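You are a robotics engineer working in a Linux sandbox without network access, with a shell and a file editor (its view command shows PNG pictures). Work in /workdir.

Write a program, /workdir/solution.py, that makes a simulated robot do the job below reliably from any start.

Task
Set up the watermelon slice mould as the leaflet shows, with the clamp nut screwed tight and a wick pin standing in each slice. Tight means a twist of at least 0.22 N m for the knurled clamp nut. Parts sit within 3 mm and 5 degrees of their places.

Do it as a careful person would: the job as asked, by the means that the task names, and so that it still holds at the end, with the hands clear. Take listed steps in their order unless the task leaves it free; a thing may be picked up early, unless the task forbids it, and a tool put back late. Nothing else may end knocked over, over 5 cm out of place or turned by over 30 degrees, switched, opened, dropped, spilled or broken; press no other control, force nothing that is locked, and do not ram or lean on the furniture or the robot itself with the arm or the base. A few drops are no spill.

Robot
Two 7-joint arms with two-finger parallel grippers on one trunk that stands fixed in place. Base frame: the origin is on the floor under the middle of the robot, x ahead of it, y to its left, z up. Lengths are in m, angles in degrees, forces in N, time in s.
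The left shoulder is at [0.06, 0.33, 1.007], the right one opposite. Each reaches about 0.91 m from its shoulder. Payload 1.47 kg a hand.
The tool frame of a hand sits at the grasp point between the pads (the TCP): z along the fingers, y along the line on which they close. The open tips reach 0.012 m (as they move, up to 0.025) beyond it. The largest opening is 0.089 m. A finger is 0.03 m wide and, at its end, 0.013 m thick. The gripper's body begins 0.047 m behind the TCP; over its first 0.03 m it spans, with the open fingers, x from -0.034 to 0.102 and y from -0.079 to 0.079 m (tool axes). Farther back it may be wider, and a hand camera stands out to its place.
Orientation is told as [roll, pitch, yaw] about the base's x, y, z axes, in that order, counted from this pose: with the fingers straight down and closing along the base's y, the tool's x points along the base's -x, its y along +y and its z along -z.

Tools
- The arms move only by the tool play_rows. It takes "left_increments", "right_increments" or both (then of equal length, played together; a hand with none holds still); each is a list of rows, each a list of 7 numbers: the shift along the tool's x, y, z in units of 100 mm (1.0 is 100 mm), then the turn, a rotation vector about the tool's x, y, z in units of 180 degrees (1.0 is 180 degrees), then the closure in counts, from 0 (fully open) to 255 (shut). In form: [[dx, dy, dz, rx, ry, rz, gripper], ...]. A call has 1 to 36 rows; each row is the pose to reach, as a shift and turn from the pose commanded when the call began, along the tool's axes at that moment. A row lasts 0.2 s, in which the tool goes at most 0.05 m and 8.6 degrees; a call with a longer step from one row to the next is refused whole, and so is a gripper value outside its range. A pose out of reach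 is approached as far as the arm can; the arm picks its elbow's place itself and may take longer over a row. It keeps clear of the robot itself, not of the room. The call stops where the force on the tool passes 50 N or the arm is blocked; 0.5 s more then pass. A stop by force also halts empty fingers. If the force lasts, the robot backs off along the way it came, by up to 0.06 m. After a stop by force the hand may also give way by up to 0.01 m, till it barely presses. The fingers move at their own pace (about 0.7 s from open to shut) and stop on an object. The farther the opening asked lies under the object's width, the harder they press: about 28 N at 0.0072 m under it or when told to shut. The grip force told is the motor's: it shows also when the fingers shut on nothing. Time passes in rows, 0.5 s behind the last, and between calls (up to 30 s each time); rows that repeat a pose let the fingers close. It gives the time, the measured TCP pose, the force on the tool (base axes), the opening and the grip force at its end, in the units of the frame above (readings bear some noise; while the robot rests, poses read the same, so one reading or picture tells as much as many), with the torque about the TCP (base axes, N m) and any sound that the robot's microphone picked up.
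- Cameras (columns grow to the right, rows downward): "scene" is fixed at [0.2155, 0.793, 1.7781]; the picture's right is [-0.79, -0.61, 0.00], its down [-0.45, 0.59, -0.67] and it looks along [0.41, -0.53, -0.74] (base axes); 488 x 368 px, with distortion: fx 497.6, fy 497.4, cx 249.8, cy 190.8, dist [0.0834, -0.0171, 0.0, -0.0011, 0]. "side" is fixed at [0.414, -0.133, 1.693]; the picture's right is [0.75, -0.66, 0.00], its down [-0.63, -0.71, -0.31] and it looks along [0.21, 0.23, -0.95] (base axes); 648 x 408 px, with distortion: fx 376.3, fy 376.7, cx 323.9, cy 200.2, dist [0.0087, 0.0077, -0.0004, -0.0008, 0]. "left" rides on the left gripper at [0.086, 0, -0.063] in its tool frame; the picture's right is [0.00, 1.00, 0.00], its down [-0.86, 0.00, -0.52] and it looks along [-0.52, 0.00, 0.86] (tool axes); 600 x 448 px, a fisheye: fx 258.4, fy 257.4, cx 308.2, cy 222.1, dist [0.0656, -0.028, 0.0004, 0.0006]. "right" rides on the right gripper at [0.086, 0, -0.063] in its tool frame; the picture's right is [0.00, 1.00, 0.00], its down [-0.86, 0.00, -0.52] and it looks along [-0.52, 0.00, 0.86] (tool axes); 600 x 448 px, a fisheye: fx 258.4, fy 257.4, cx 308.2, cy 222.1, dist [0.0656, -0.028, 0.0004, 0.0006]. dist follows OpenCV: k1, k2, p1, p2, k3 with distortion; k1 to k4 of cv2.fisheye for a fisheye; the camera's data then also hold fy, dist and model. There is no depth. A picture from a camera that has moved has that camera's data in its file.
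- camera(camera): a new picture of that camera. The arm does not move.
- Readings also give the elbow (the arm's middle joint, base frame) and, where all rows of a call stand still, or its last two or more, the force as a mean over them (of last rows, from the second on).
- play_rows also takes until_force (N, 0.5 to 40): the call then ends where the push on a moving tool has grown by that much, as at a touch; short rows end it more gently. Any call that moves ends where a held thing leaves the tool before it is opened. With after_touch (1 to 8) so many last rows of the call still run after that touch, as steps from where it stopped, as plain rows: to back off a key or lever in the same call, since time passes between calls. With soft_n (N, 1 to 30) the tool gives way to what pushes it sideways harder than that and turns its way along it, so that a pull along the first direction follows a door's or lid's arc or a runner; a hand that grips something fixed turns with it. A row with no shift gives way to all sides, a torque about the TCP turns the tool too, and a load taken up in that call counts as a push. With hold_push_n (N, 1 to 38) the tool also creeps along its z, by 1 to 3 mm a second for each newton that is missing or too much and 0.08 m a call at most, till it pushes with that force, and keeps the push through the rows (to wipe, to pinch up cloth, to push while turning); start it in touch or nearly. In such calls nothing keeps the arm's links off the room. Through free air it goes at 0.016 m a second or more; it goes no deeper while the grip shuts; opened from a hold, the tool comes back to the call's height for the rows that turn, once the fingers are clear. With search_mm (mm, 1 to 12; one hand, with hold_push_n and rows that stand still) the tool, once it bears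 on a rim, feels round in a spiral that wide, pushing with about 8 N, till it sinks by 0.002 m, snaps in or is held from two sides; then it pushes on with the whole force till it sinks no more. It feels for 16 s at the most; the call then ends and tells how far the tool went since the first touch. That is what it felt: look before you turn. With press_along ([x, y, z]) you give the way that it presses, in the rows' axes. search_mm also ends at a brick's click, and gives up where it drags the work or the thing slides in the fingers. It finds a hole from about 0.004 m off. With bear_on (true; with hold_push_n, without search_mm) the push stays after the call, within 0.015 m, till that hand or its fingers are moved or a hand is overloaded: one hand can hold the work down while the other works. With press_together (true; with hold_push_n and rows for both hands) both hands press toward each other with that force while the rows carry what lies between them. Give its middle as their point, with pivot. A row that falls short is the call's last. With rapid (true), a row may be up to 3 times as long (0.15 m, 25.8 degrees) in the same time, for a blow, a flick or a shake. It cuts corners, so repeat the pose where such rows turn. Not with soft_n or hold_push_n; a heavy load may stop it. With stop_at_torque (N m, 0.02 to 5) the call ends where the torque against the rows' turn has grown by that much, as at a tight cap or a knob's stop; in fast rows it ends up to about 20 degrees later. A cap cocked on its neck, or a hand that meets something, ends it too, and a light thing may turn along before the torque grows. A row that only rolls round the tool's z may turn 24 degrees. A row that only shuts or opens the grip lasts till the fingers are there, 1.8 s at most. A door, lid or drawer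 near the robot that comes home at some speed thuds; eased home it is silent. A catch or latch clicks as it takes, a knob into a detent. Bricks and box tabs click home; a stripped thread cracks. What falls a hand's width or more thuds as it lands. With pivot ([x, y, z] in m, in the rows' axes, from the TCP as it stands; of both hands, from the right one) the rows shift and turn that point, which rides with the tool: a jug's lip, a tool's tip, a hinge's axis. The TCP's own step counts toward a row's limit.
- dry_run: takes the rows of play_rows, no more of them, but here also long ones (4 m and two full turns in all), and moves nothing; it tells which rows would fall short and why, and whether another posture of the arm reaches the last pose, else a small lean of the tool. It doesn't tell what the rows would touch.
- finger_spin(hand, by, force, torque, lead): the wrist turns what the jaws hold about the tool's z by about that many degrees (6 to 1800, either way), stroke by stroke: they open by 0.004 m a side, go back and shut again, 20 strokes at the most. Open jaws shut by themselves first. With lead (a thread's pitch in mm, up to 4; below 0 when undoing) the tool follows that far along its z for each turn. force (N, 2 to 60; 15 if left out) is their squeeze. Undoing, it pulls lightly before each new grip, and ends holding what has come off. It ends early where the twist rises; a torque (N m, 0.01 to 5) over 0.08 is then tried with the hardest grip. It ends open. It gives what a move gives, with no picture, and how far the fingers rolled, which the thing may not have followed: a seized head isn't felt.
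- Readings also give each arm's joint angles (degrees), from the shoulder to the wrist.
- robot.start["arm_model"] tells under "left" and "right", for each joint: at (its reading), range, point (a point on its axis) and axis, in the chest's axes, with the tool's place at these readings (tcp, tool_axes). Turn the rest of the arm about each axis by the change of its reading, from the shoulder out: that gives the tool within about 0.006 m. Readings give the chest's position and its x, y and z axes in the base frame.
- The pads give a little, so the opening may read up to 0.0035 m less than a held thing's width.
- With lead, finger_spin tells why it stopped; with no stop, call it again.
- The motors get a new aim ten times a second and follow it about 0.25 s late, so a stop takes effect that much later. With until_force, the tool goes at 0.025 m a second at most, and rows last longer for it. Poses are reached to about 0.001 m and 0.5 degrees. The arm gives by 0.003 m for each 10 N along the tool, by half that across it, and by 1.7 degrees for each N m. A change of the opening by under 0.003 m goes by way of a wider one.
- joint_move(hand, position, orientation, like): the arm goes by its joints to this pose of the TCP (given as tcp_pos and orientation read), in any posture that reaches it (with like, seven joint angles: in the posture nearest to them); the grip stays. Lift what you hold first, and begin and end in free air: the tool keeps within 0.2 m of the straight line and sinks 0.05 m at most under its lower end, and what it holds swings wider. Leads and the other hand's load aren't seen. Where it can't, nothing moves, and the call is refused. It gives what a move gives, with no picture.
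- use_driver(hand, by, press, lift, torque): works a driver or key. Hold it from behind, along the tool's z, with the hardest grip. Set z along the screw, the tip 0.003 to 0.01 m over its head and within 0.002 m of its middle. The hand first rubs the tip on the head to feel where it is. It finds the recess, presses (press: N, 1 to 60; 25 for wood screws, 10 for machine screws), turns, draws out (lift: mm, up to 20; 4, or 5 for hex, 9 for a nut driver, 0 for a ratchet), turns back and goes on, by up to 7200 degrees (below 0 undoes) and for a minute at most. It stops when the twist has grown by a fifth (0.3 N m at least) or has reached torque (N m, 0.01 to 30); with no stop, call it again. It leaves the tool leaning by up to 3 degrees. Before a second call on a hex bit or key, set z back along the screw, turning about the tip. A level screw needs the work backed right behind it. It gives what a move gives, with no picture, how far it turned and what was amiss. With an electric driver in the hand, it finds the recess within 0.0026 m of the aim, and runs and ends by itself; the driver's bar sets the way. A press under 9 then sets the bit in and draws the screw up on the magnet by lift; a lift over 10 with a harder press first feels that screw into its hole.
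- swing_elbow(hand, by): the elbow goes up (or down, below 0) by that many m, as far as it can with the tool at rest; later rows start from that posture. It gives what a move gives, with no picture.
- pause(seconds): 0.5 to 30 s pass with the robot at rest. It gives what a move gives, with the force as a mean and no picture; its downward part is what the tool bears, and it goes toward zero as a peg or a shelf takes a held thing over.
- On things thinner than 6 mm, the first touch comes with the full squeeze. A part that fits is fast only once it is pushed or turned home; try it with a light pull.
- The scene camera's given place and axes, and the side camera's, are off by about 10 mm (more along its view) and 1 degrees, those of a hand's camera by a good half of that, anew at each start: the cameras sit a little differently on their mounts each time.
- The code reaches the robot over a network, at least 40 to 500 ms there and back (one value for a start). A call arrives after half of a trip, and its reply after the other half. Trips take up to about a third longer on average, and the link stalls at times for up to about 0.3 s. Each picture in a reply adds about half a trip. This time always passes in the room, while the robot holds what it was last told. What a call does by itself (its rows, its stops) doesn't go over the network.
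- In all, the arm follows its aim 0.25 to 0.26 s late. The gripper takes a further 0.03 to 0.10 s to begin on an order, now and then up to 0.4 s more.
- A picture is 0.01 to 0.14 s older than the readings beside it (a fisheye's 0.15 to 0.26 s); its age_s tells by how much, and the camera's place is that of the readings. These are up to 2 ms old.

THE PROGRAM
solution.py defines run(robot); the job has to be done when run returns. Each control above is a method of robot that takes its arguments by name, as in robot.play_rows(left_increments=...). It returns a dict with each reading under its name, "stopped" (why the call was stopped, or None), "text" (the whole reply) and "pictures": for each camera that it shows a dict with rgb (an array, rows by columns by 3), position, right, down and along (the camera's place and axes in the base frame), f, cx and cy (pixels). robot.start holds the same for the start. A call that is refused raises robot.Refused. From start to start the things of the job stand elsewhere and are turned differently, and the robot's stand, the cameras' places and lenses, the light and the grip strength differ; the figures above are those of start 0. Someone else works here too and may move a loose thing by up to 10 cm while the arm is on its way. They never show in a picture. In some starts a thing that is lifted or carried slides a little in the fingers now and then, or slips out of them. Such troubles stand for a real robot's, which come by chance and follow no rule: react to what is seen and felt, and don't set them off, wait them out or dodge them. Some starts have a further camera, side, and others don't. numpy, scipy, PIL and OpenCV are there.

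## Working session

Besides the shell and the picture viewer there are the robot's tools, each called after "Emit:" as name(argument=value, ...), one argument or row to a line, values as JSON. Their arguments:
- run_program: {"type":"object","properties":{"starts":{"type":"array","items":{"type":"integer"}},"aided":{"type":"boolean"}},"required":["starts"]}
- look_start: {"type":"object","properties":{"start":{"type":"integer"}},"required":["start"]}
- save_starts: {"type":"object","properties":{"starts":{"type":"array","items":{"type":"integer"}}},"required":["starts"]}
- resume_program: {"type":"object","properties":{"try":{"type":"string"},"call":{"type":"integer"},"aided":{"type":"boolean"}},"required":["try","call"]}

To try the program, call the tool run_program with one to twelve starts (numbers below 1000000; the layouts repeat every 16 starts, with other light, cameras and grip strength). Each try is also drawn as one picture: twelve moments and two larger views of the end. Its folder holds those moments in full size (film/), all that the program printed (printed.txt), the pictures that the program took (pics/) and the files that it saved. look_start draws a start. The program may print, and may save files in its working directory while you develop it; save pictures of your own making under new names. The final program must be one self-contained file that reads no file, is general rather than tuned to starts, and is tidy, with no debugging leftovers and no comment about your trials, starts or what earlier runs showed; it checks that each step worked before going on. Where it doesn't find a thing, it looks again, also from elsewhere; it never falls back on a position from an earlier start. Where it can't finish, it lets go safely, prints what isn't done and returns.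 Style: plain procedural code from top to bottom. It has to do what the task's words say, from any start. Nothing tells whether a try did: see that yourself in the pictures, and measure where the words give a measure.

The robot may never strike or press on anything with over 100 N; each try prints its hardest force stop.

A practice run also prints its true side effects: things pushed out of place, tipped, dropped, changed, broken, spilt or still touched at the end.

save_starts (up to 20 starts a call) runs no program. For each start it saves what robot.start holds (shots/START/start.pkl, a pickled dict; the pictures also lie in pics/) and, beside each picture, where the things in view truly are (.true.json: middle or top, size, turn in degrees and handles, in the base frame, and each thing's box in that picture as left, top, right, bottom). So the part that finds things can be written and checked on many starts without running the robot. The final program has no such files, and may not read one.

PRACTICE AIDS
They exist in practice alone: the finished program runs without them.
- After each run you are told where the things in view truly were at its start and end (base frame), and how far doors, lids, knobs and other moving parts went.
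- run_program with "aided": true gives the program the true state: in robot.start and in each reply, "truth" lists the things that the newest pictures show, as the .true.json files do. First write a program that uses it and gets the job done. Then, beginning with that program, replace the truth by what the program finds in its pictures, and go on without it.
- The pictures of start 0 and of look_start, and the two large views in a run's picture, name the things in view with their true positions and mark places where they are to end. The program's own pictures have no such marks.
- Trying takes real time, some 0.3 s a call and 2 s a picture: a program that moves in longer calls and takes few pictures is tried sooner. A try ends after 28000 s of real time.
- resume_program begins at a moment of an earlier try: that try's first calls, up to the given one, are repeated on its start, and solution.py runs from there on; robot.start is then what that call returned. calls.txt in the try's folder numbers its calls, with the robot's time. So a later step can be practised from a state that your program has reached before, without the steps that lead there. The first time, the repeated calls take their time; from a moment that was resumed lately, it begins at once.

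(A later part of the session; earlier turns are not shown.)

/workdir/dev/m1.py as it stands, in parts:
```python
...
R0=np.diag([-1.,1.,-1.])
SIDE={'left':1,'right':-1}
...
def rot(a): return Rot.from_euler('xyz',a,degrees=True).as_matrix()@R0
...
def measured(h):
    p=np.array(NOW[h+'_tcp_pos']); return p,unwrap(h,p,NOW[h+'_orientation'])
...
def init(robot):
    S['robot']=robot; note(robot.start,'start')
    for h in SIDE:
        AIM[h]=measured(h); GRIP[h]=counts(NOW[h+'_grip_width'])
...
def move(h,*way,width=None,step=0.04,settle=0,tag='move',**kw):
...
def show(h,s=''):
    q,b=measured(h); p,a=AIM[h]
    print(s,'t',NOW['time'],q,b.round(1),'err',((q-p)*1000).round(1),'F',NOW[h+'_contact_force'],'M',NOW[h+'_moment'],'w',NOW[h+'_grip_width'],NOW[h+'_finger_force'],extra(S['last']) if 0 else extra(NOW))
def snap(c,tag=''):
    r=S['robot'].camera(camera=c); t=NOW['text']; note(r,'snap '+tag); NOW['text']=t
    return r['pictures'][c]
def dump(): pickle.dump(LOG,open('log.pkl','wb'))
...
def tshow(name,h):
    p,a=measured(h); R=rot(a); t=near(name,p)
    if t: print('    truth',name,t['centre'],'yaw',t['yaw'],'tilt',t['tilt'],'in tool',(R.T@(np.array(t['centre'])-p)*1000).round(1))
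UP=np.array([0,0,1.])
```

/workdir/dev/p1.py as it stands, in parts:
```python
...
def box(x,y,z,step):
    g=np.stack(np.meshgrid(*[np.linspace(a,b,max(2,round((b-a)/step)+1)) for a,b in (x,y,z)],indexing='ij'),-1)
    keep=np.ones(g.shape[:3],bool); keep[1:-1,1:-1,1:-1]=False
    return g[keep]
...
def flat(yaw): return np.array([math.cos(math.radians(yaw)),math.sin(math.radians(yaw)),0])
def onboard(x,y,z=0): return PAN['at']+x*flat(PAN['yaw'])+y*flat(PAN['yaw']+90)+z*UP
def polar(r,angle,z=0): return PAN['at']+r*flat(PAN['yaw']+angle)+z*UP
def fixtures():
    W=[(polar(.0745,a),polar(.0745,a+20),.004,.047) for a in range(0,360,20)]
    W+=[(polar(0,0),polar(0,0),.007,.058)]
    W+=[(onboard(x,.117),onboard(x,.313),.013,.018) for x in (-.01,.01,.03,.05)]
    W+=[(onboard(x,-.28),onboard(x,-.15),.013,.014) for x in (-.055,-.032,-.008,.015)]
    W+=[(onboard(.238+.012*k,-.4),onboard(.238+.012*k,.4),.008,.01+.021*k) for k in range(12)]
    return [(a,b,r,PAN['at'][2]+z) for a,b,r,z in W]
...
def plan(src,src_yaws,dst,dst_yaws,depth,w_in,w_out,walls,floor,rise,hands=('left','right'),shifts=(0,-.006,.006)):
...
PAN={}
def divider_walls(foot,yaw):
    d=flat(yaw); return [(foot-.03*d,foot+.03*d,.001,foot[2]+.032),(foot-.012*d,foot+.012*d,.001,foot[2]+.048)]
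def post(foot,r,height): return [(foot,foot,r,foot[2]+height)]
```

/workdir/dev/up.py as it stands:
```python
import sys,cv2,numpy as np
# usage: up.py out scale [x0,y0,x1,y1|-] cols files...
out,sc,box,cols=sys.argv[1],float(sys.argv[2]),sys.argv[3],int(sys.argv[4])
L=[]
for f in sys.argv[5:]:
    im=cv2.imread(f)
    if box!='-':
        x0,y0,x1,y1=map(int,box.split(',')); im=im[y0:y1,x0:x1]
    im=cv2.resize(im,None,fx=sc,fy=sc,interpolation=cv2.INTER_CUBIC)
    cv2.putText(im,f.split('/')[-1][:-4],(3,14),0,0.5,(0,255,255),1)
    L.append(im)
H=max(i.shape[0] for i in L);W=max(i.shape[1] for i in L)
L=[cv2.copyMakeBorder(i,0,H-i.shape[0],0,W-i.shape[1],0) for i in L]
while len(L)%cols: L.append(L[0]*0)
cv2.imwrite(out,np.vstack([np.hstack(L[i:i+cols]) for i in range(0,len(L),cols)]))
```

```bash
cd /workdir; sed -n 116,134p runs/012_start0/calls.txt; cat > dev/e10.py <<'EOF'
def run(robot):
    init(robot)
    try: job()
    finally: dump()
def job():
    PAN.update(at=np.array([0.685,0.0803,0.739]),yaw=0.); h='left'
    move(h,([0.6,0.2,0.9],[0,0,150]),width=0.012)
    # tab at 150 deg spans r 30.5..54.5; tool x along it
    a=np.array([0,0,150.]); R=rot(a)
    for name,r,y in(('back corner',0.0545+0.0105,0.006+0.0115),('back middle',0.0545+0.002,0.006+0.0115)):
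        p=polar(r,150,0.063+0.025)+y*R[:,1]
        move(h,(p+0.03*UP,a),(p+0.006*UP,a),settle=3); show(h,name)
        move(h,(p-0.009*UP,a),step=0.002,until_force=3); show(h,name); print('tip z',measured(h)[0][2]-0.025); snap(h)
        move(h,(p+0.03*UP,a))
    rack=[]; pins=[onboard(x,y) for y in(-.16,-.215,-.27) for x in(.01,-.05)]
    done=post(polar(0,0,.047),.016,.038)+sum([divider_walls(polar(.0425,th,.015),th) for th in range(30,360,60)],[])
    F=fixtures(); last=h
    for i,th in enumerate((60,120,0,180,300,240)):
        W=sum([post(p,.007,.06) for p in pins[i+1:]],[])
        pl=plan(pins[i]+.054*UP,range(0,360,15),polar(.048,th,.061),range(0,360,15),.019,.028,.0155,F+W+done,.739,(.075,.07),shifts=(0,-.004,-.008,.004,.008)); print(pl)
        done+=post(polar(.048,th,.001),.007,.06)
        h=pl['hand']
        if h!=last: move(last,([0.5,0.4*SIDE[last],0.98],[0,0,180])); last=h
        a=[0,pl['tilt'],pl['pick']]; b=[0,pl['tilt'],pl['place']]
        p=pins[i]+.054*UP-rot(a)@pl['grip']
        move(h,(p+0.06*UP,a),width=0.028,settle=2); snap(h,'pin pre')
        move(h,(p,a),settle=2,step=0.02); show(h,'at pin')
        move(h,width=0.0); show(h,'shut'); tshow('pin',h)
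        q,c=measured(h); tip=rot(c).T@(pins[i]-q); tip[1]=0
        t=polar(.048,th,.015)-rot(b)@tip
        move(h,(p+0.075*UP,a),settle=0); snap(h,'pin lift'); tshow('pin',h)
        move(h,(t+0.06*UP,b),(t+0.006*UP,b),settle=3); show(h,'hover'); snap(h,'pin hover'); tshow('pin',h)
        move(h,(t-0.009*UP,b),step=0.002,until_force=3,settle=1); show(h,'down'); tshow('pin',h); print('depth',t[2]-measured(h)[0][2])
        if t[2]-measured(h)[0][2]<0.005: snap(h); return
        move(h,width=0.0155); show(h,'open'); tshow('pin',h)
        move(h,(AIM[h][0]+[0,0,0.06],None),settle=1); snap(h,'pin left'); tshow('pin',h)
    move(h,([0.5,0.4*SIDE[h],0.98],[0,0,180]))
EOF
cat dev/m1.py dev/p1.py dev/e10.py > solution.py
```

```text
116 348.1 s finger_spin
117 360.1 s finger_spin
118 360.5 s camera
119 362.6 s pause
120 364.1 s play_rows
121 366.1 s pause
122 367.7 s play_rows
123 369.4 s play_rows
124 371.1 s play_rows
125 372.9 s play_rows
126 374.4 s play_rows
127 375.8 s play_rows
128 380.4 s play_rows
129 380.8 s camera
130 384.2 s play_rows
131 384.6 s camera
132 386.7 s play_rows
133 387.0 s camera
134 388.5 s play_rows
```

Emit:
resume_program(
  try="012_start0",
  call=128,
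  aided=true,
)

```text
start 0: the program ran to its end; ended at 415 s after 19 calls; force stops 0; side effects: mould pin3 is still touched; picture: runs/013_start0/film.png
truly, at the start (base frame, m): grooved mould core middle [0.609, 0.356, 0.755], turned 53.0 degrees; mould divider middle [0.705, 0.385, 0.763], turned 0.0 degrees; mould divider middle [0.705, 0.349, 0.763], turned 0.0 degrees; mould divider middle [0.705, 0.313, 0.763], turned 0.0 degrees; mould divider middle [0.705, 0.277, 0.763], turned 0.0 degrees; mould divider middle [0.705, 0.241, 0.763], turned 0.0 degrees; mould divider middle [0.705, 0.205, 0.763], turned 0.0 degrees; wick pin middle [0.634, -0.081, 0.769], turned 0.0 degrees; wick pin middle [0.636, -0.136, 0.769], turned 0.0 degrees; wick pin middle [0.635, -0.189, 0.769], turned 0.0 degrees; wick pin middle [0.695, -0.079, 0.769], turned 0.0 degrees; wick pin middle [0.695, -0.134, 0.769], turned 0.0 degrees; wick pin middle [0.694, -0.19, 0.769], turned 0.0 degrees; knurled clamp nut middle [0.842, -0.103, 0.758], turned 138.0 degrees
truly, at the end (base frame, m): grooved mould core middle [0.684, 0.081, 0.77], turned 30.0 degrees; mould divider middle [0.685, 0.039, 0.778], turned -90.0 degrees; mould divider middle [0.648, 0.06, 0.778], turned 30.0 degrees; mould divider middle [0.648, 0.103, 0.778], turned -30.0 degrees; mould divider middle [0.684, 0.123, 0.778], turned 90.0 degrees; mould divider middle [0.721, 0.102, 0.778], turned 30.0 degrees; mould divider middle [0.721, 0.059, 0.778], turned -30.0 degrees; wick pin middle [0.633, -0.08, 0.769], turned 0.0 degrees; wick pin middle [0.633, -0.135, 0.769], turned 0.0 degrees; wick pin middle [0.634, -0.188, 0.769], turned 0.0 degrees; wick pin middle [0.71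, 0.123, 0.784], turned -2.0 degrees; wick pin middle [0.694, -0.133, 0.769], turned 0.0 degrees; wick pin middle [0.692, -0.19, 0.769], turned 0.0 degrees; knurled clamp nut middle [0.684, 0.081, 0.805], turned 163.0 degrees; slice mould pan middle [0.684, 0.081, 0.768], turned -90.0 degrees; mould board middle [0.734, 0.08, 0.743], turned -90.0 degrees
back corner t 383.9 [0.6205 0.0987 0.8321] [  0.1  -0.4 150. ] err [ 0.5  1.1 -0.9] F [0.4, 0.4, 0.8] M [0.02, -0.01, 0.01] w 0.0121 0.1 []
back corner t 386.3 [0.6198 0.0969 0.823 ] [  0.1  -0.4 150. ] err [0. 0. 0.] F [-0.3, -1.3, 1.0] M [-0.02, 0.01, -0.04] w 0.0121 0.1 ["stopped in row 7 (left hand): the force on the tool changed by as much as was asked; the commanded pose now lies on the row's line, as far along as the tool got"]
tip z 0.7979999999999999
back middle t 390.1 [0.6281 0.0953 0.8332] [ -0.2   0.3 150. ] err [0.8 1.9 0.2] F [0.7, 0.5, -0.2] M [0.01, -0.01, 0.0] w 0.0123 0.0 []
back middle t 392.5 [0.6272 0.0934 0.8226] [ -0.1   0.3 149.9] err [0. 0. 0.] F [-1.5, -1.8, 1.3] M [-0.02, 0.03, -0.06] w 0.0122 0.1 ["stopped in row 8 (left hand): the force on the tool changed by as much as was asked; the commanded pose now lies on the row's line, as far along as the tool got"]
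tip z 0.7976
{'cost': np.float64(14.5396022041041), 'hand': 'left', 'tilt': 17, 'grip': array([0.   , 0.   , 0.019]), 'pick': 150, 'place': 150, 'clear': (np.float64(0.0193), np.float64(0.0017))}
at pin t 403.5 [ 0.6917 -0.0748  0.8105] [  0.2  16.9 150. ] err [ 1.5  2.1 -0.7] F [0.2, 1.3, 0.6] M [0.0, 0.01, -0.01] w 0.0286 0.0 []
shut t 404.8 [ 0.6914 -0.0756  0.8112] [  0.4  16.9 150. ] err [1.2 1.3 0. ] F [-1.2, -1.2, 0.2] M [-0.1, 0.03, -0.01] w 0.0119 27.5 []
    truth pin [0.695, -0.079, 0.769] yaw 0.0 tilt 4 in tool [-7.7  0.9 41.8]
    truth pin [0.696, -0.079, 0.841] yaw -2.0 tilt 6 in tool [-7.1  0.1 42.7]
hover t 411.3 [0.705  0.1275 0.8314] [  0.   16.8 150.1] err [ 0.6  3.  -0.8] F [0.3, -0.2, 0.4] M [-0.03, -0.02, 0.03] w 0.0119 28.4 []
    truth pin [0.709, 0.124, 0.788] yaw -2.0 tilt 6 in tool [-7.6  1.  43.1]
down t 413.9 [0.7055 0.1262 0.8269] [  0.   16.8 150.1] err [0. 0. 0.] F [0.0, 0.6, 0.4] M [0.0, 0.02, 0.02] w 0.0119 28.1 ["stopped in row 5 (left hand): the force on the tool changed by as much as was asked; the commanded pose now lies on the row's line, as far along as the tool got"]
    truth pin [0.71, 0.123, 0.784] yaw -2.0 tilt 5 in tool [-7.1  0.5 42.7]
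depth -0.0006990861400403281
```

```bash
cd /workdir; F=($(ls runs/013_start0/pics/*left.png)); echo ${#F[@]}; python3 dev/up.py v/a.png 3 208,150,408,370 3 ${F[@]: -6}
```

```text
6
```

View /workdir/v/a.png

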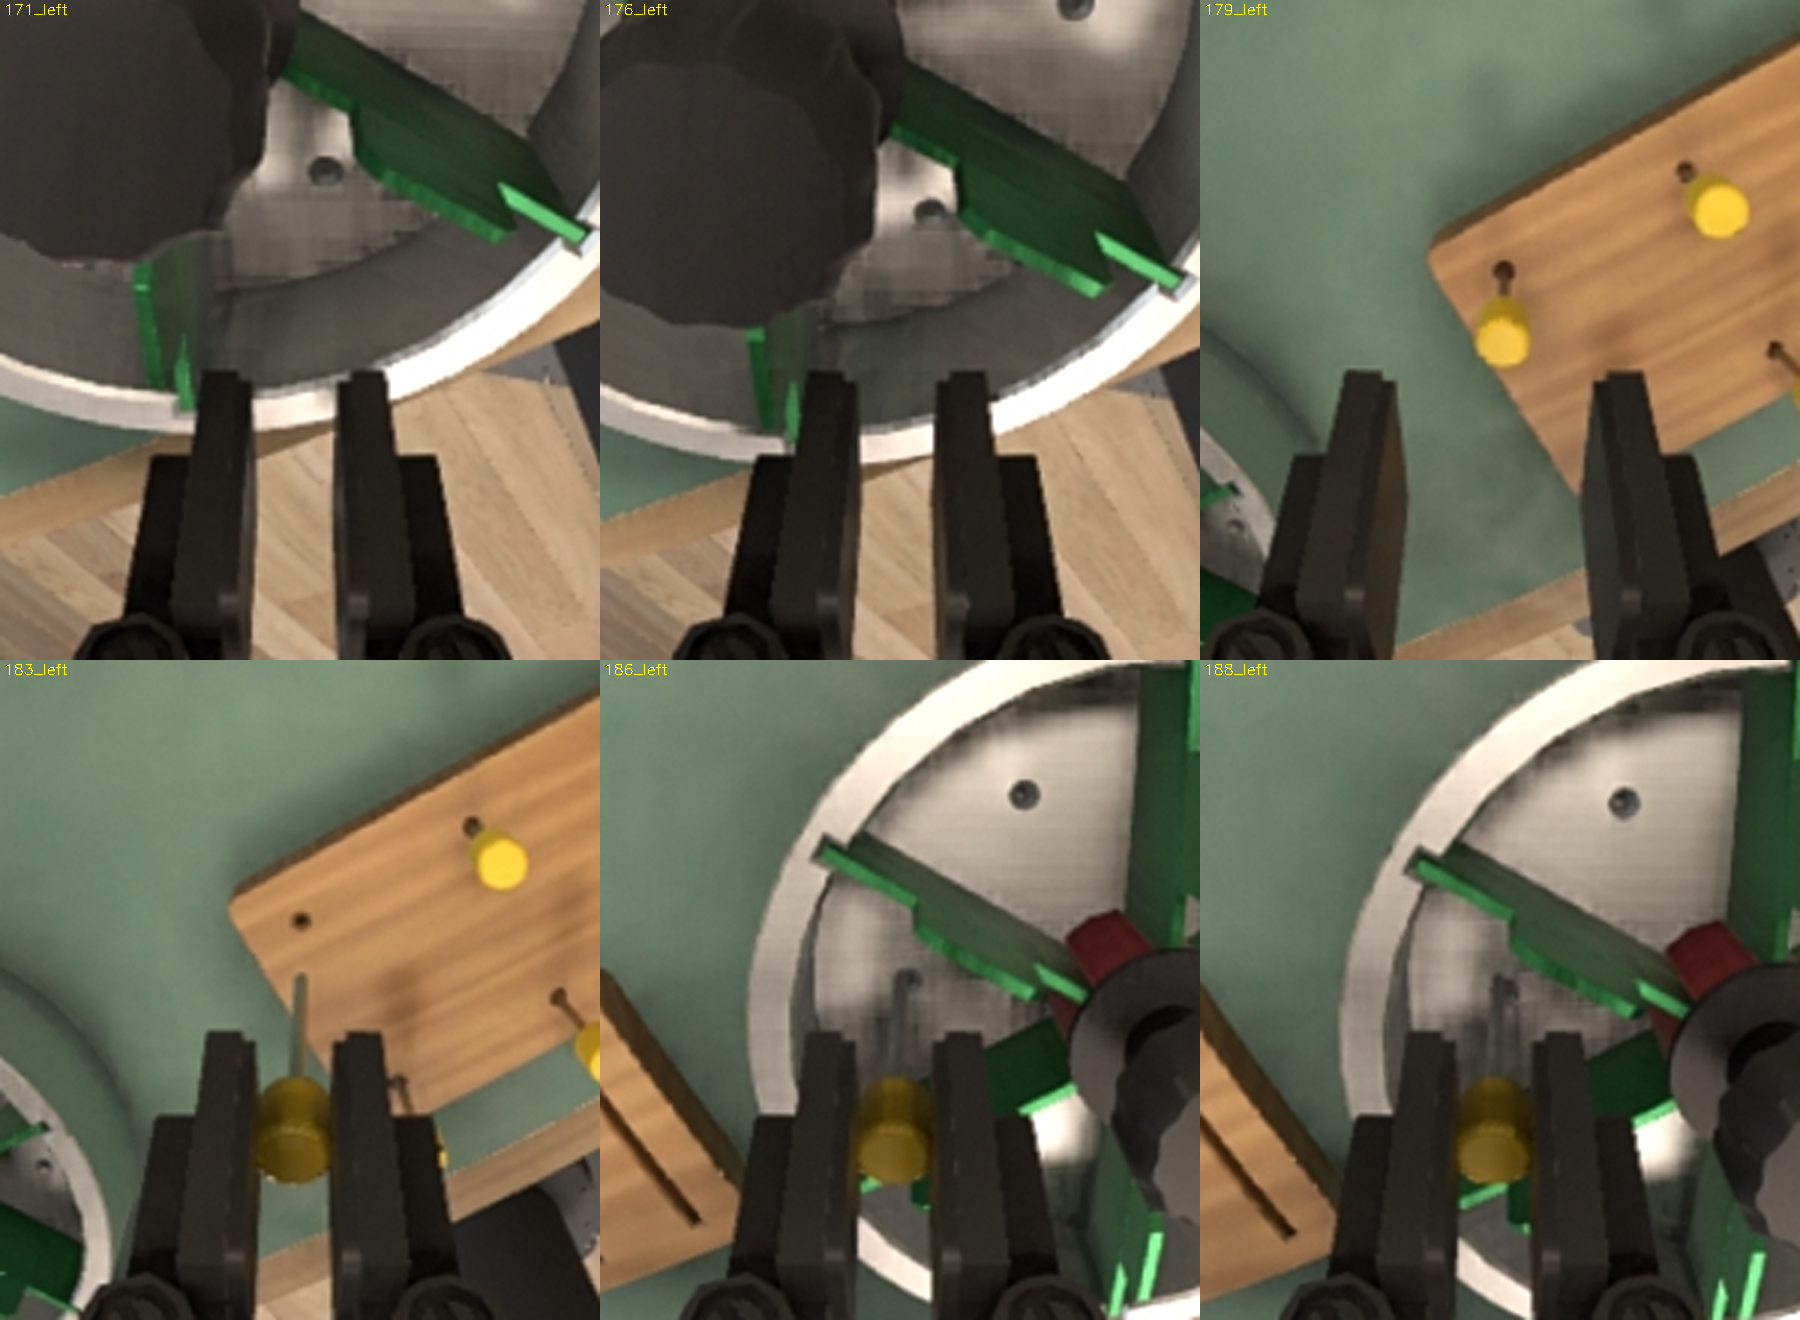

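```bash
cd /workdir; cat > dev/v1.py <<'EOF'
# ---- cameras
from scipy.ndimage import gaussian_filter1d, map_coordinates
from scipy.optimize import least_squares
CAMERA_AT=np.array([0.086,0,-0.063])
CAMERA_AXES=np.array([[0,-0.8556,-0.5176],[1,0,0],[0,-0.5176,0.8556]])
MOUNT={'left':np.zeros(6),'right':np.zeros(6)}
RIM_R,RIM_Z,FLOOR_Z=0.0772,0.047,0.015
def make_shot(h,pic,now):
    return dict(pic,hand=h,tcp=np.array(now[h+'_tcp_pos']),axes=rot(now[h+'_orientation']),width=now[h+'_grip_width'],rgb=pic['rgb'].astype(np.float32))
def camera_pose(s):
    m=MOUNT[s['hand']]
    return s['tcp']+s['axes']@(CAMERA_AT+m[:3]), s['axes']@CAMERA_AXES@Rot.from_rotvec(m[3:]).as_matrix()
def lens(s,t):
    k=s['dist']; return 1+k[0]*t**2+k[1]*t**4+k[2]*t**6+k[3]*t**8
def project(s,P):
    c,C=camera_pose(s); X=(P-c)@C; r=np.hypot(X[...,0],X[...,1])+1e-12; t=np.minimum(np.arctan2(r,X[...,2]),1.45)
    k=t*lens(s,t)/r
    return np.stack([s['cx']+s['f']*k*X[...,0],s['cy']+s['fy']*k*X[...,1]],-1)
def rays(s,uv):
    x=(uv[...,0]-s['cx'])/s['f']; y=(uv[...,1]-s['cy'])/s['fy']; d=np.hypot(x,y)+1e-12; t=d
    for _ in range(6): t=d/lens(s,t)
    return np.stack([x/d*np.sin(t),y/d*np.sin(t),np.cos(t)],-1)
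def on_level(s,ray,z):
    c,C=camera_pose(s); d=ray@C.T
    return c+d*((z-c[2])/d[...,2])[...,None]
def open_view(s):
    """1 where the picture shows the room, 0 on the gripper and outside the lens circle."""
    if 'open' not in s:
        H,W=s['rgb'].shape[:2]; v,u=np.mgrid[:H,:W]
        m=(np.hypot(u-s['cx'],v-s['cy'])<1.12*s['f']).astype(np.uint8); m[:2]=m[-2:]=0
        w=s['width']/2; tip=np.interp(s['width'],[0.033,0.046,0.067,0.089],[0.025,0.0233,0.0193,0.012])
        parts=[box((-.016,.016),(w-.0005,w+.009),(tip-.039,tip+.001),.01),box((-.01,.01),(w,w+.015),(tip-.039,tip+.001),.01),
               box((-.021,.021),(w-.002,w+.024),(tip-.05,tip-.027),.01),box((-.022,.022),(w-.004,w+.045),(-.06,tip-.042),.01)]
        parts+=[P*[1,-1,1] for P in parts]+[box((-.03,.045),(-.075,.075),(-.06,-.044),.01)]
        for P in parts:
            cv2.fillConvexPoly(m,cv2.convexHull(project(s,s['tcp']+P@s['axes'].T).round().astype(np.int32)),0)
        s['open']=m.astype(np.float32)
    return s['open']
def sample(image,uv):
    m=uv.reshape(-1,uv.shape[-2],2).astype(np.float32)
    out=cv2.remap(image,m[...,0],m[...,1],cv2.INTER_LINEAR)
    return out.reshape(uv.shape[:-1]+image.shape[2:])
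def paleness(s): return s['rgb'].min(2)
def level_grid(centre,half,step):
    g=np.arange(-round(half/step),round(half/step)+1)*step
    return centre+np.stack(np.meshgrid(g,g,[0.],indexing='ij'),-1)[:,:,0]
def ring_search(s,centre,half,step):
    """Best match of the pan's pale rim on the level of centre: (score, place)."""
    G=level_grid(centre,half+RIM_R,step); uv=project(s,G)
    im=cv2.GaussianBlur(np.log(sample(paleness(s),uv)+20),(0,0),1.2)
    gx,gy=np.gradient(im); w=sample(open_view(s),uv)/(np.hypot(gx,gy)+0.02)
    K=level_grid(np.zeros(3),RIM_R+3*step,step); r=np.hypot(K[...,0],K[...,1])+1e-9
    ring=np.exp(-0.5*((r-RIM_R)/step)**2); ring/=ring.sum()
    score=-sum(cv2.filter2D((g*w).astype(np.float32),-1,ring*K[...,i]/r,borderType=cv2.BORDER_CONSTANT) for i,g in enumerate((gx,gy)))
    i,j=np.unravel_index(score.argmax(),score.shape)
    return score[i,j],G[i,j]
def ring_points(centre,angles,radii):
    a=np.radians(angles)[:,None]
    return centre+np.stack([radii*np.cos(a),radii*np.sin(a),0*a*radii],-1)
def slot_phase(s,centre):
    """Turn of the six wall slots about the rim's centre, as the board's yaw within 30 degrees."""
    angles=np.arange(0,360,0.5); uv=project(s,ring_points(centre,angles,np.linspace(.071,.073,4)))
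    level=np.log(sample(paleness(s),uv).mean(1)+20); seen=gaussian_filter1d(sample(open_view(s),uv).min(1),8,mode='wrap')>0.97
    dip=gaussian_filter1d(level,10,mode='wrap')-gaussian_filter1d(level,2,mode='wrap')
    return angles[np.clip(dip*seen,0,0.15).reshape(6,-1).sum(0).argmax()]-30
def rim_marks(s,centre,yaw,reach):
    """Rays to the rim's outer edge, and to the wall slots with their numbers."""
    pale=paleness(s); radii=RIM_R+np.arange(-reach,reach,0.0001)
    uv=project(s,ring_points(centre,np.arange(0,360,3.),radii)); level=sample(pale,uv)
    slope=-gaussian_filter1d(level,5,axis=1,order=1,mode='nearest'); j=slope.argmax(1); i=np.arange(len(j))
    rgb=sample(s['rgb'],uv)[i,np.maximum(j-12,0)]
    good=(j>4)&(j<len(radii)-5)&(slope[i,j]>0.9)&(sample(open_view(s),uv).min(1)>0.99)&(rgb.min(1)>0.72*rgb.max(1))
    edge=rays(s,uv[i,j][good]); slots=[]; numbers=[]
    across=np.arange(-reach-0.006,reach+0.006,0.0001)
    for k in range(6):
        out,side=flat(yaw+30+60*k),flat(yaw+120+60*k)
        uv=project(s,centre+across[:,None,None]*side+np.linspace(.0712,.0724,4)[:,None]*out)
        level=sample(pale,uv).mean(1); slope=gaussian_filter1d(level,4,order=1,mode='nearest')
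        pair=np.minimum(-slope[:-46],slope[46:]); j=pair.argmax()+23
        if pair.max()<0.5 or sample(open_view(s),uv).min()<0.99 or not 45<j<len(level)-45: continue
        floor=level[j-15:j+15].min(); sides=[]
        for run in (level[j:j+45],level[j:j-45:-1]):
            half=floor+0.6*(np.median(run[-12:])-floor); n=np.flatnonzero(run<half)
            sides.append(n[-1] if len(n) else 99)
        if 25<sum(sides)<68:
            slots.append(uv[j+(sides[0]-sides[1])//2].mean(0)); numbers.append(k)
    return edge,rays(s,np.array(slots).reshape(-1,2)),np.array(numbers)
def rim_misfit(s,marks,centre,yaw,grow=0):
    edge,slots,numbers=marks
    E=on_level(s,edge,centre[2])-centre; Q=on_level(s,slots,centre[2])-centre; a=np.radians(yaw+30+60*numbers)
    return (np.hypot(E[:,0],E[:,1])-RIM_R-grow)/0.0006,(Q[:,1]*np.cos(a)-Q[:,0]*np.sin(a))/0.0004
EOF
cat > dev/o1.py <<'EOF'
exec(open('dev/m1.py').read()); exec(open('dev/p1.py').read()); exec(open('dev/v1.py').read())
def shots(path):
    L=pickle.load(open(path,'rb')); last={}; out=[]
    for tag,r in L:
        last.update(r)
        if tag.startswith('snap'):
            for c,p in r['pictures'].items():
                if c in SIDE:
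                    s=make_shot(c,p,last); s['tag']=tag; s['truth']=last.get('truth'); out.append(s)
    return out
def save(name,L,cols):
    H=max(i.shape[0] for i in L);W=max(i.shape[1] for i in L)
    L=[cv2.copyMakeBorder(np.clip(i if i.ndim==3 else np.dstack([i]*3),0,255).astype(np.uint8),0,H-i.shape[0]+2,0,W-i.shape[1]+2,0) for i in L]
    while len(L)%cols: L.append(L[0]*0)
    cv2.imwrite(name,np.vstack([np.hstack(L[i:i+cols]) for i in range(0,len(L),cols)])[...,::-1])
def dots(im,uv,col,r=1):
    for u,v in np.reshape(uv,(-1,2)): cv2.circle(im,(int(round(u*16)),int(round(v*16))),int(r*16),col,-1,cv2.LINE_AA,4)
EOF
cat > dev/t2.py <<'EOF'
exec(open('dev/o1.py').read())
V=shots('runs/005_start3/log.pkl'); print(len(V))
for s in V:
    sc,c=ring_search(s,np.array([0.64,0.09,0.786]),0.03,0.001); y=slot_phase(s,c)
    s['marks']=rim_marks(s,c,y,0.003); print(s['hand'],round(sc,2),c,y,len(s['marks'][0]),s['marks'][2],s['tcp'],np.round(Rot.from_matrix(s['axes']@R0).as_euler('xyz',degrees=True)))
def solve(W,x0):
    def f(x):
        MOUNT['left']=x[:6]; MOUNT['right']=x[6:12]
        return np.concatenate([np.concatenate(rim_misfit(s,s['marks'],x[12:15],np.degrees(x[15]),x[16])) for s in W]+[x[:12]/([.01]*3+[.015]*3+[.01]*3+[.015]*3),[x[16]/0.0003]])
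    r=least_squares(f,x0,loss='soft_l1',x_scale=1e-3); f(r.x); return r.x
x=solve(V,np.r_[np.zeros(12),.64,.09,.786,0,0]); print(x*1000)
for s in V: s['marks']=rim_marks(s,x[12:15],np.degrees(x[15]),0.002)
x=solve(V,x); print(x*1000)
L=[]
for s in V:
    e,q=rim_misfit(s,s['marks'],x[12:15],np.degrees(x[15]),x[16]); print(len(e),round(np.median(abs(e))*.6,2),(q*.4).round(2))
    im=(s['rgb']*(0.6+0.4*open_view(s))[...,None]).astype(np.uint8); dots(im,project(s,on_level(s,s['marks'][0],.786)),(255,0,0)); dots(im,project(s,on_level(s,s['marks'][1],.786)),(0,0,255),2); L.append(im)
save('v/a.png',L[::3][:9],3)
EOF
python3 dev/t2.py
```

```text
24
left 0.63 [0.631 0.079 0.786] 0.0 98 [1 2 3 4] [0.6554 0.0803 0.8435] [ 0. -0.  0.]
left 0.43 [0.634 0.078 0.786] 0.5 51 [1 2 3 4] [0.6426 0.0822 0.8298] [ -0. -15.  20.]
left 0.53 [0.634 0.077 0.786] -0.5 60 [2 3 4] [0.6597 0.0815 0.838 ] [11. -3. 42.]
left 0.6 [0.636 0.077 0.786] 0.0 78 [3 4 5] [0.6352 0.1049 0.8352] [ 0.  0. 90.]
left 0.76 [0.639 0.078 0.786] 0.0 120 [0 1 2 3 4 5] [0.5955 0.0977 0.8356] [-15.  10. 120.]
left 0.56 [0.638 0.081 0.786] -0.5 83 [0 4 5] [0.5873 0.1008 0.811 ] [ -0.  20. 157.]
left 0.79 [0.639 0.08  0.786] 1.0 120 [0 1 2 5] [0.5816 0.1238 0.8392] [ 10.  30. 157.]
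left 0.56 [0.638 0.082 0.786] -0.5 82 [0 1 2 5] [0.6114 0.0723 0.8351] [  -0.   -0. -160.]
left 0.59 [0.637 0.084 0.786] -0.5 112 [0 1 2 5] [0.6368 0.0584 0.8365] [ -11.   -2. -132.]
left 0.52 [0.632 0.081 0.786] -1.5 70 [1 2] [0.6447 0.0535 0.8257] [  0.  -0. -70.]
left 0.66 [0.638 0.084 0.786] -1.0 119 [0 1 2 5] [0.6264 0.078  0.8717] [   0.    0. -160.]
left 0.44 [0.637 0.079 0.786] 0.0 58 [3 4 5] [0.6238 0.1092 0.8164] [  0.   0. 110.]
left 0.72 [0.631 0.077 0.786] -0.5 120 [0 1 2 3 4 5] [0.6441 0.0829 0.8715] [ 0. -0. 20.]
right 0.32 [0.639 0.078 0.786] -26.5 46 [1] [0.651  0.08   0.8419] [ 0. -0.  0.]
right 0.32 [0.638 0.074 0.786] 2.0 41 [2] [0.6431 0.0825 0.8316] [  0. -15.  20.]
right 0.33 [0.621 0.083 0.786] -1.5 50 [0] [0.639  0.0775 0.8453] [ -0. -10. -30.]
right 0.31 [0.642 0.082 0.786] 3.0 45 [2] [0.623  0.0444 0.8297] [ 20.   0. -60.]
right 0.32 [0.645 0.083 0.786] 26.5 49 [2 4] [0.6102 0.0326 0.8301] [  10.   20. -100.]
right 0.29 [0.64  0.071 0.786] 1.5 37 [1] [0.5837 0.0438 0.8009] [  -0.   30. -145.]
right 0.28 [0.63  0.077 0.786] -2.5 59 [0 1] [0.573  0.0372 0.8346] [  -0.   35. -145.]
right 0.26 [0.646 0.078 0.786] -1.5 38 [3] [0.5792 0.0704 0.8169] [-19.  20. 160.]
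right 0.21 [0.638 0.083 0.786] 4.0 43 [3] [0.596  0.0816 0.8381] [-20.  -0. 120.]
right 0.28 [0.64  0.072 0.786] 0.5 34 [1] [0.585  0.0447 0.8023] [   0.   30. -145.]
right 0.32 [0.629 0.075 0.786] 1.0 49 [1] [0.6154 0.0642 0.869 ] [ 10. -10. -20.]
[ -2.4472  -0.497   -2.3416  -3.756   13.1185  -2.1026   1.6333  -0.9452 -12.3378   3.9141  -3.4709   1.5851 634.9626  80.1021 785.6744  -0.0002  -0.3426]
[ -2.1903  -0.4161  -3.0307  -4.1093  12.2094   0.0927   2.0004  -0.4537 -13.314    3.7467  -5.8335  -1.1647 634.9598  80.137  785.7116  -2.6903   0.0041]
120 0.09 [ 0.    0.28  0.01 -0.37  0.04  0.04]
120 0.21 [-0.06  0.04  0.08 -0.08  0.39  0.14]
118 0.08 [ 0.43  0.21  0.18  0.11 -0.07  0.12]
119 0.12 [ 0.09 -0.19 -0.08  0.05 -0.06  0.2 ]
120 0.21 [-0.22 -0.18 -0.15  0.39  0.33  0.17]
90 0.21 [ 0.03 -0.11  0.06 -0.14]
120 0.09 [ 0.43  0.1  -0.51 -0.49 -0.04  0.17]
120 0.21 [ 0.22 -0.37 -0.26  0.5 ]
118 0.11 [ 0.01 -0.76 -0.41  0.85]
114 0.09 [ 0.66  0.59 -0.57 -1.04 -0.11]
120 0.22 [ 0.25 -0.26 -0.67 -0.83  1.02]
94 0.14 [-0.28 -0.14 -0.05  0.21  0.39  0.08]
120 0.13 [-0.17  0.38  0.28  0.11 -0.26 -0.13]
120 0.18 [-0.1   0.14  0.15 -0.09  0.28 -0.23]
120 0.32 [-0.59 -0.12 -0.59 -0.19  0.49  0.32]
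120 0.26 [ 0.25  0.77  0.14 -0.6  -0.18]
115 0.16 [-0.06  0.52  0.26 -0.75]
120 0.07 [ 0.34  0.34  0.07 -0.89  0.12]
94 0.21 [-0.17  0.39  0.13 -0.15 -0.32]
120 0.11 [ 0.26  0.27 -0.1  -0.36 -0.32  0.03]
118 0.14 [-0.21 -0.08 -0.06 -0.14 -0.15]
120 0.12 [-0.16 -0.21 -0.24 -0.11]
95 0.09 [ 0.03  0.1  -0.05  0.14  0.17]
120 0.17 [ 0.2   0.86  0.18 -0.49 -0.09 -0.28]
```

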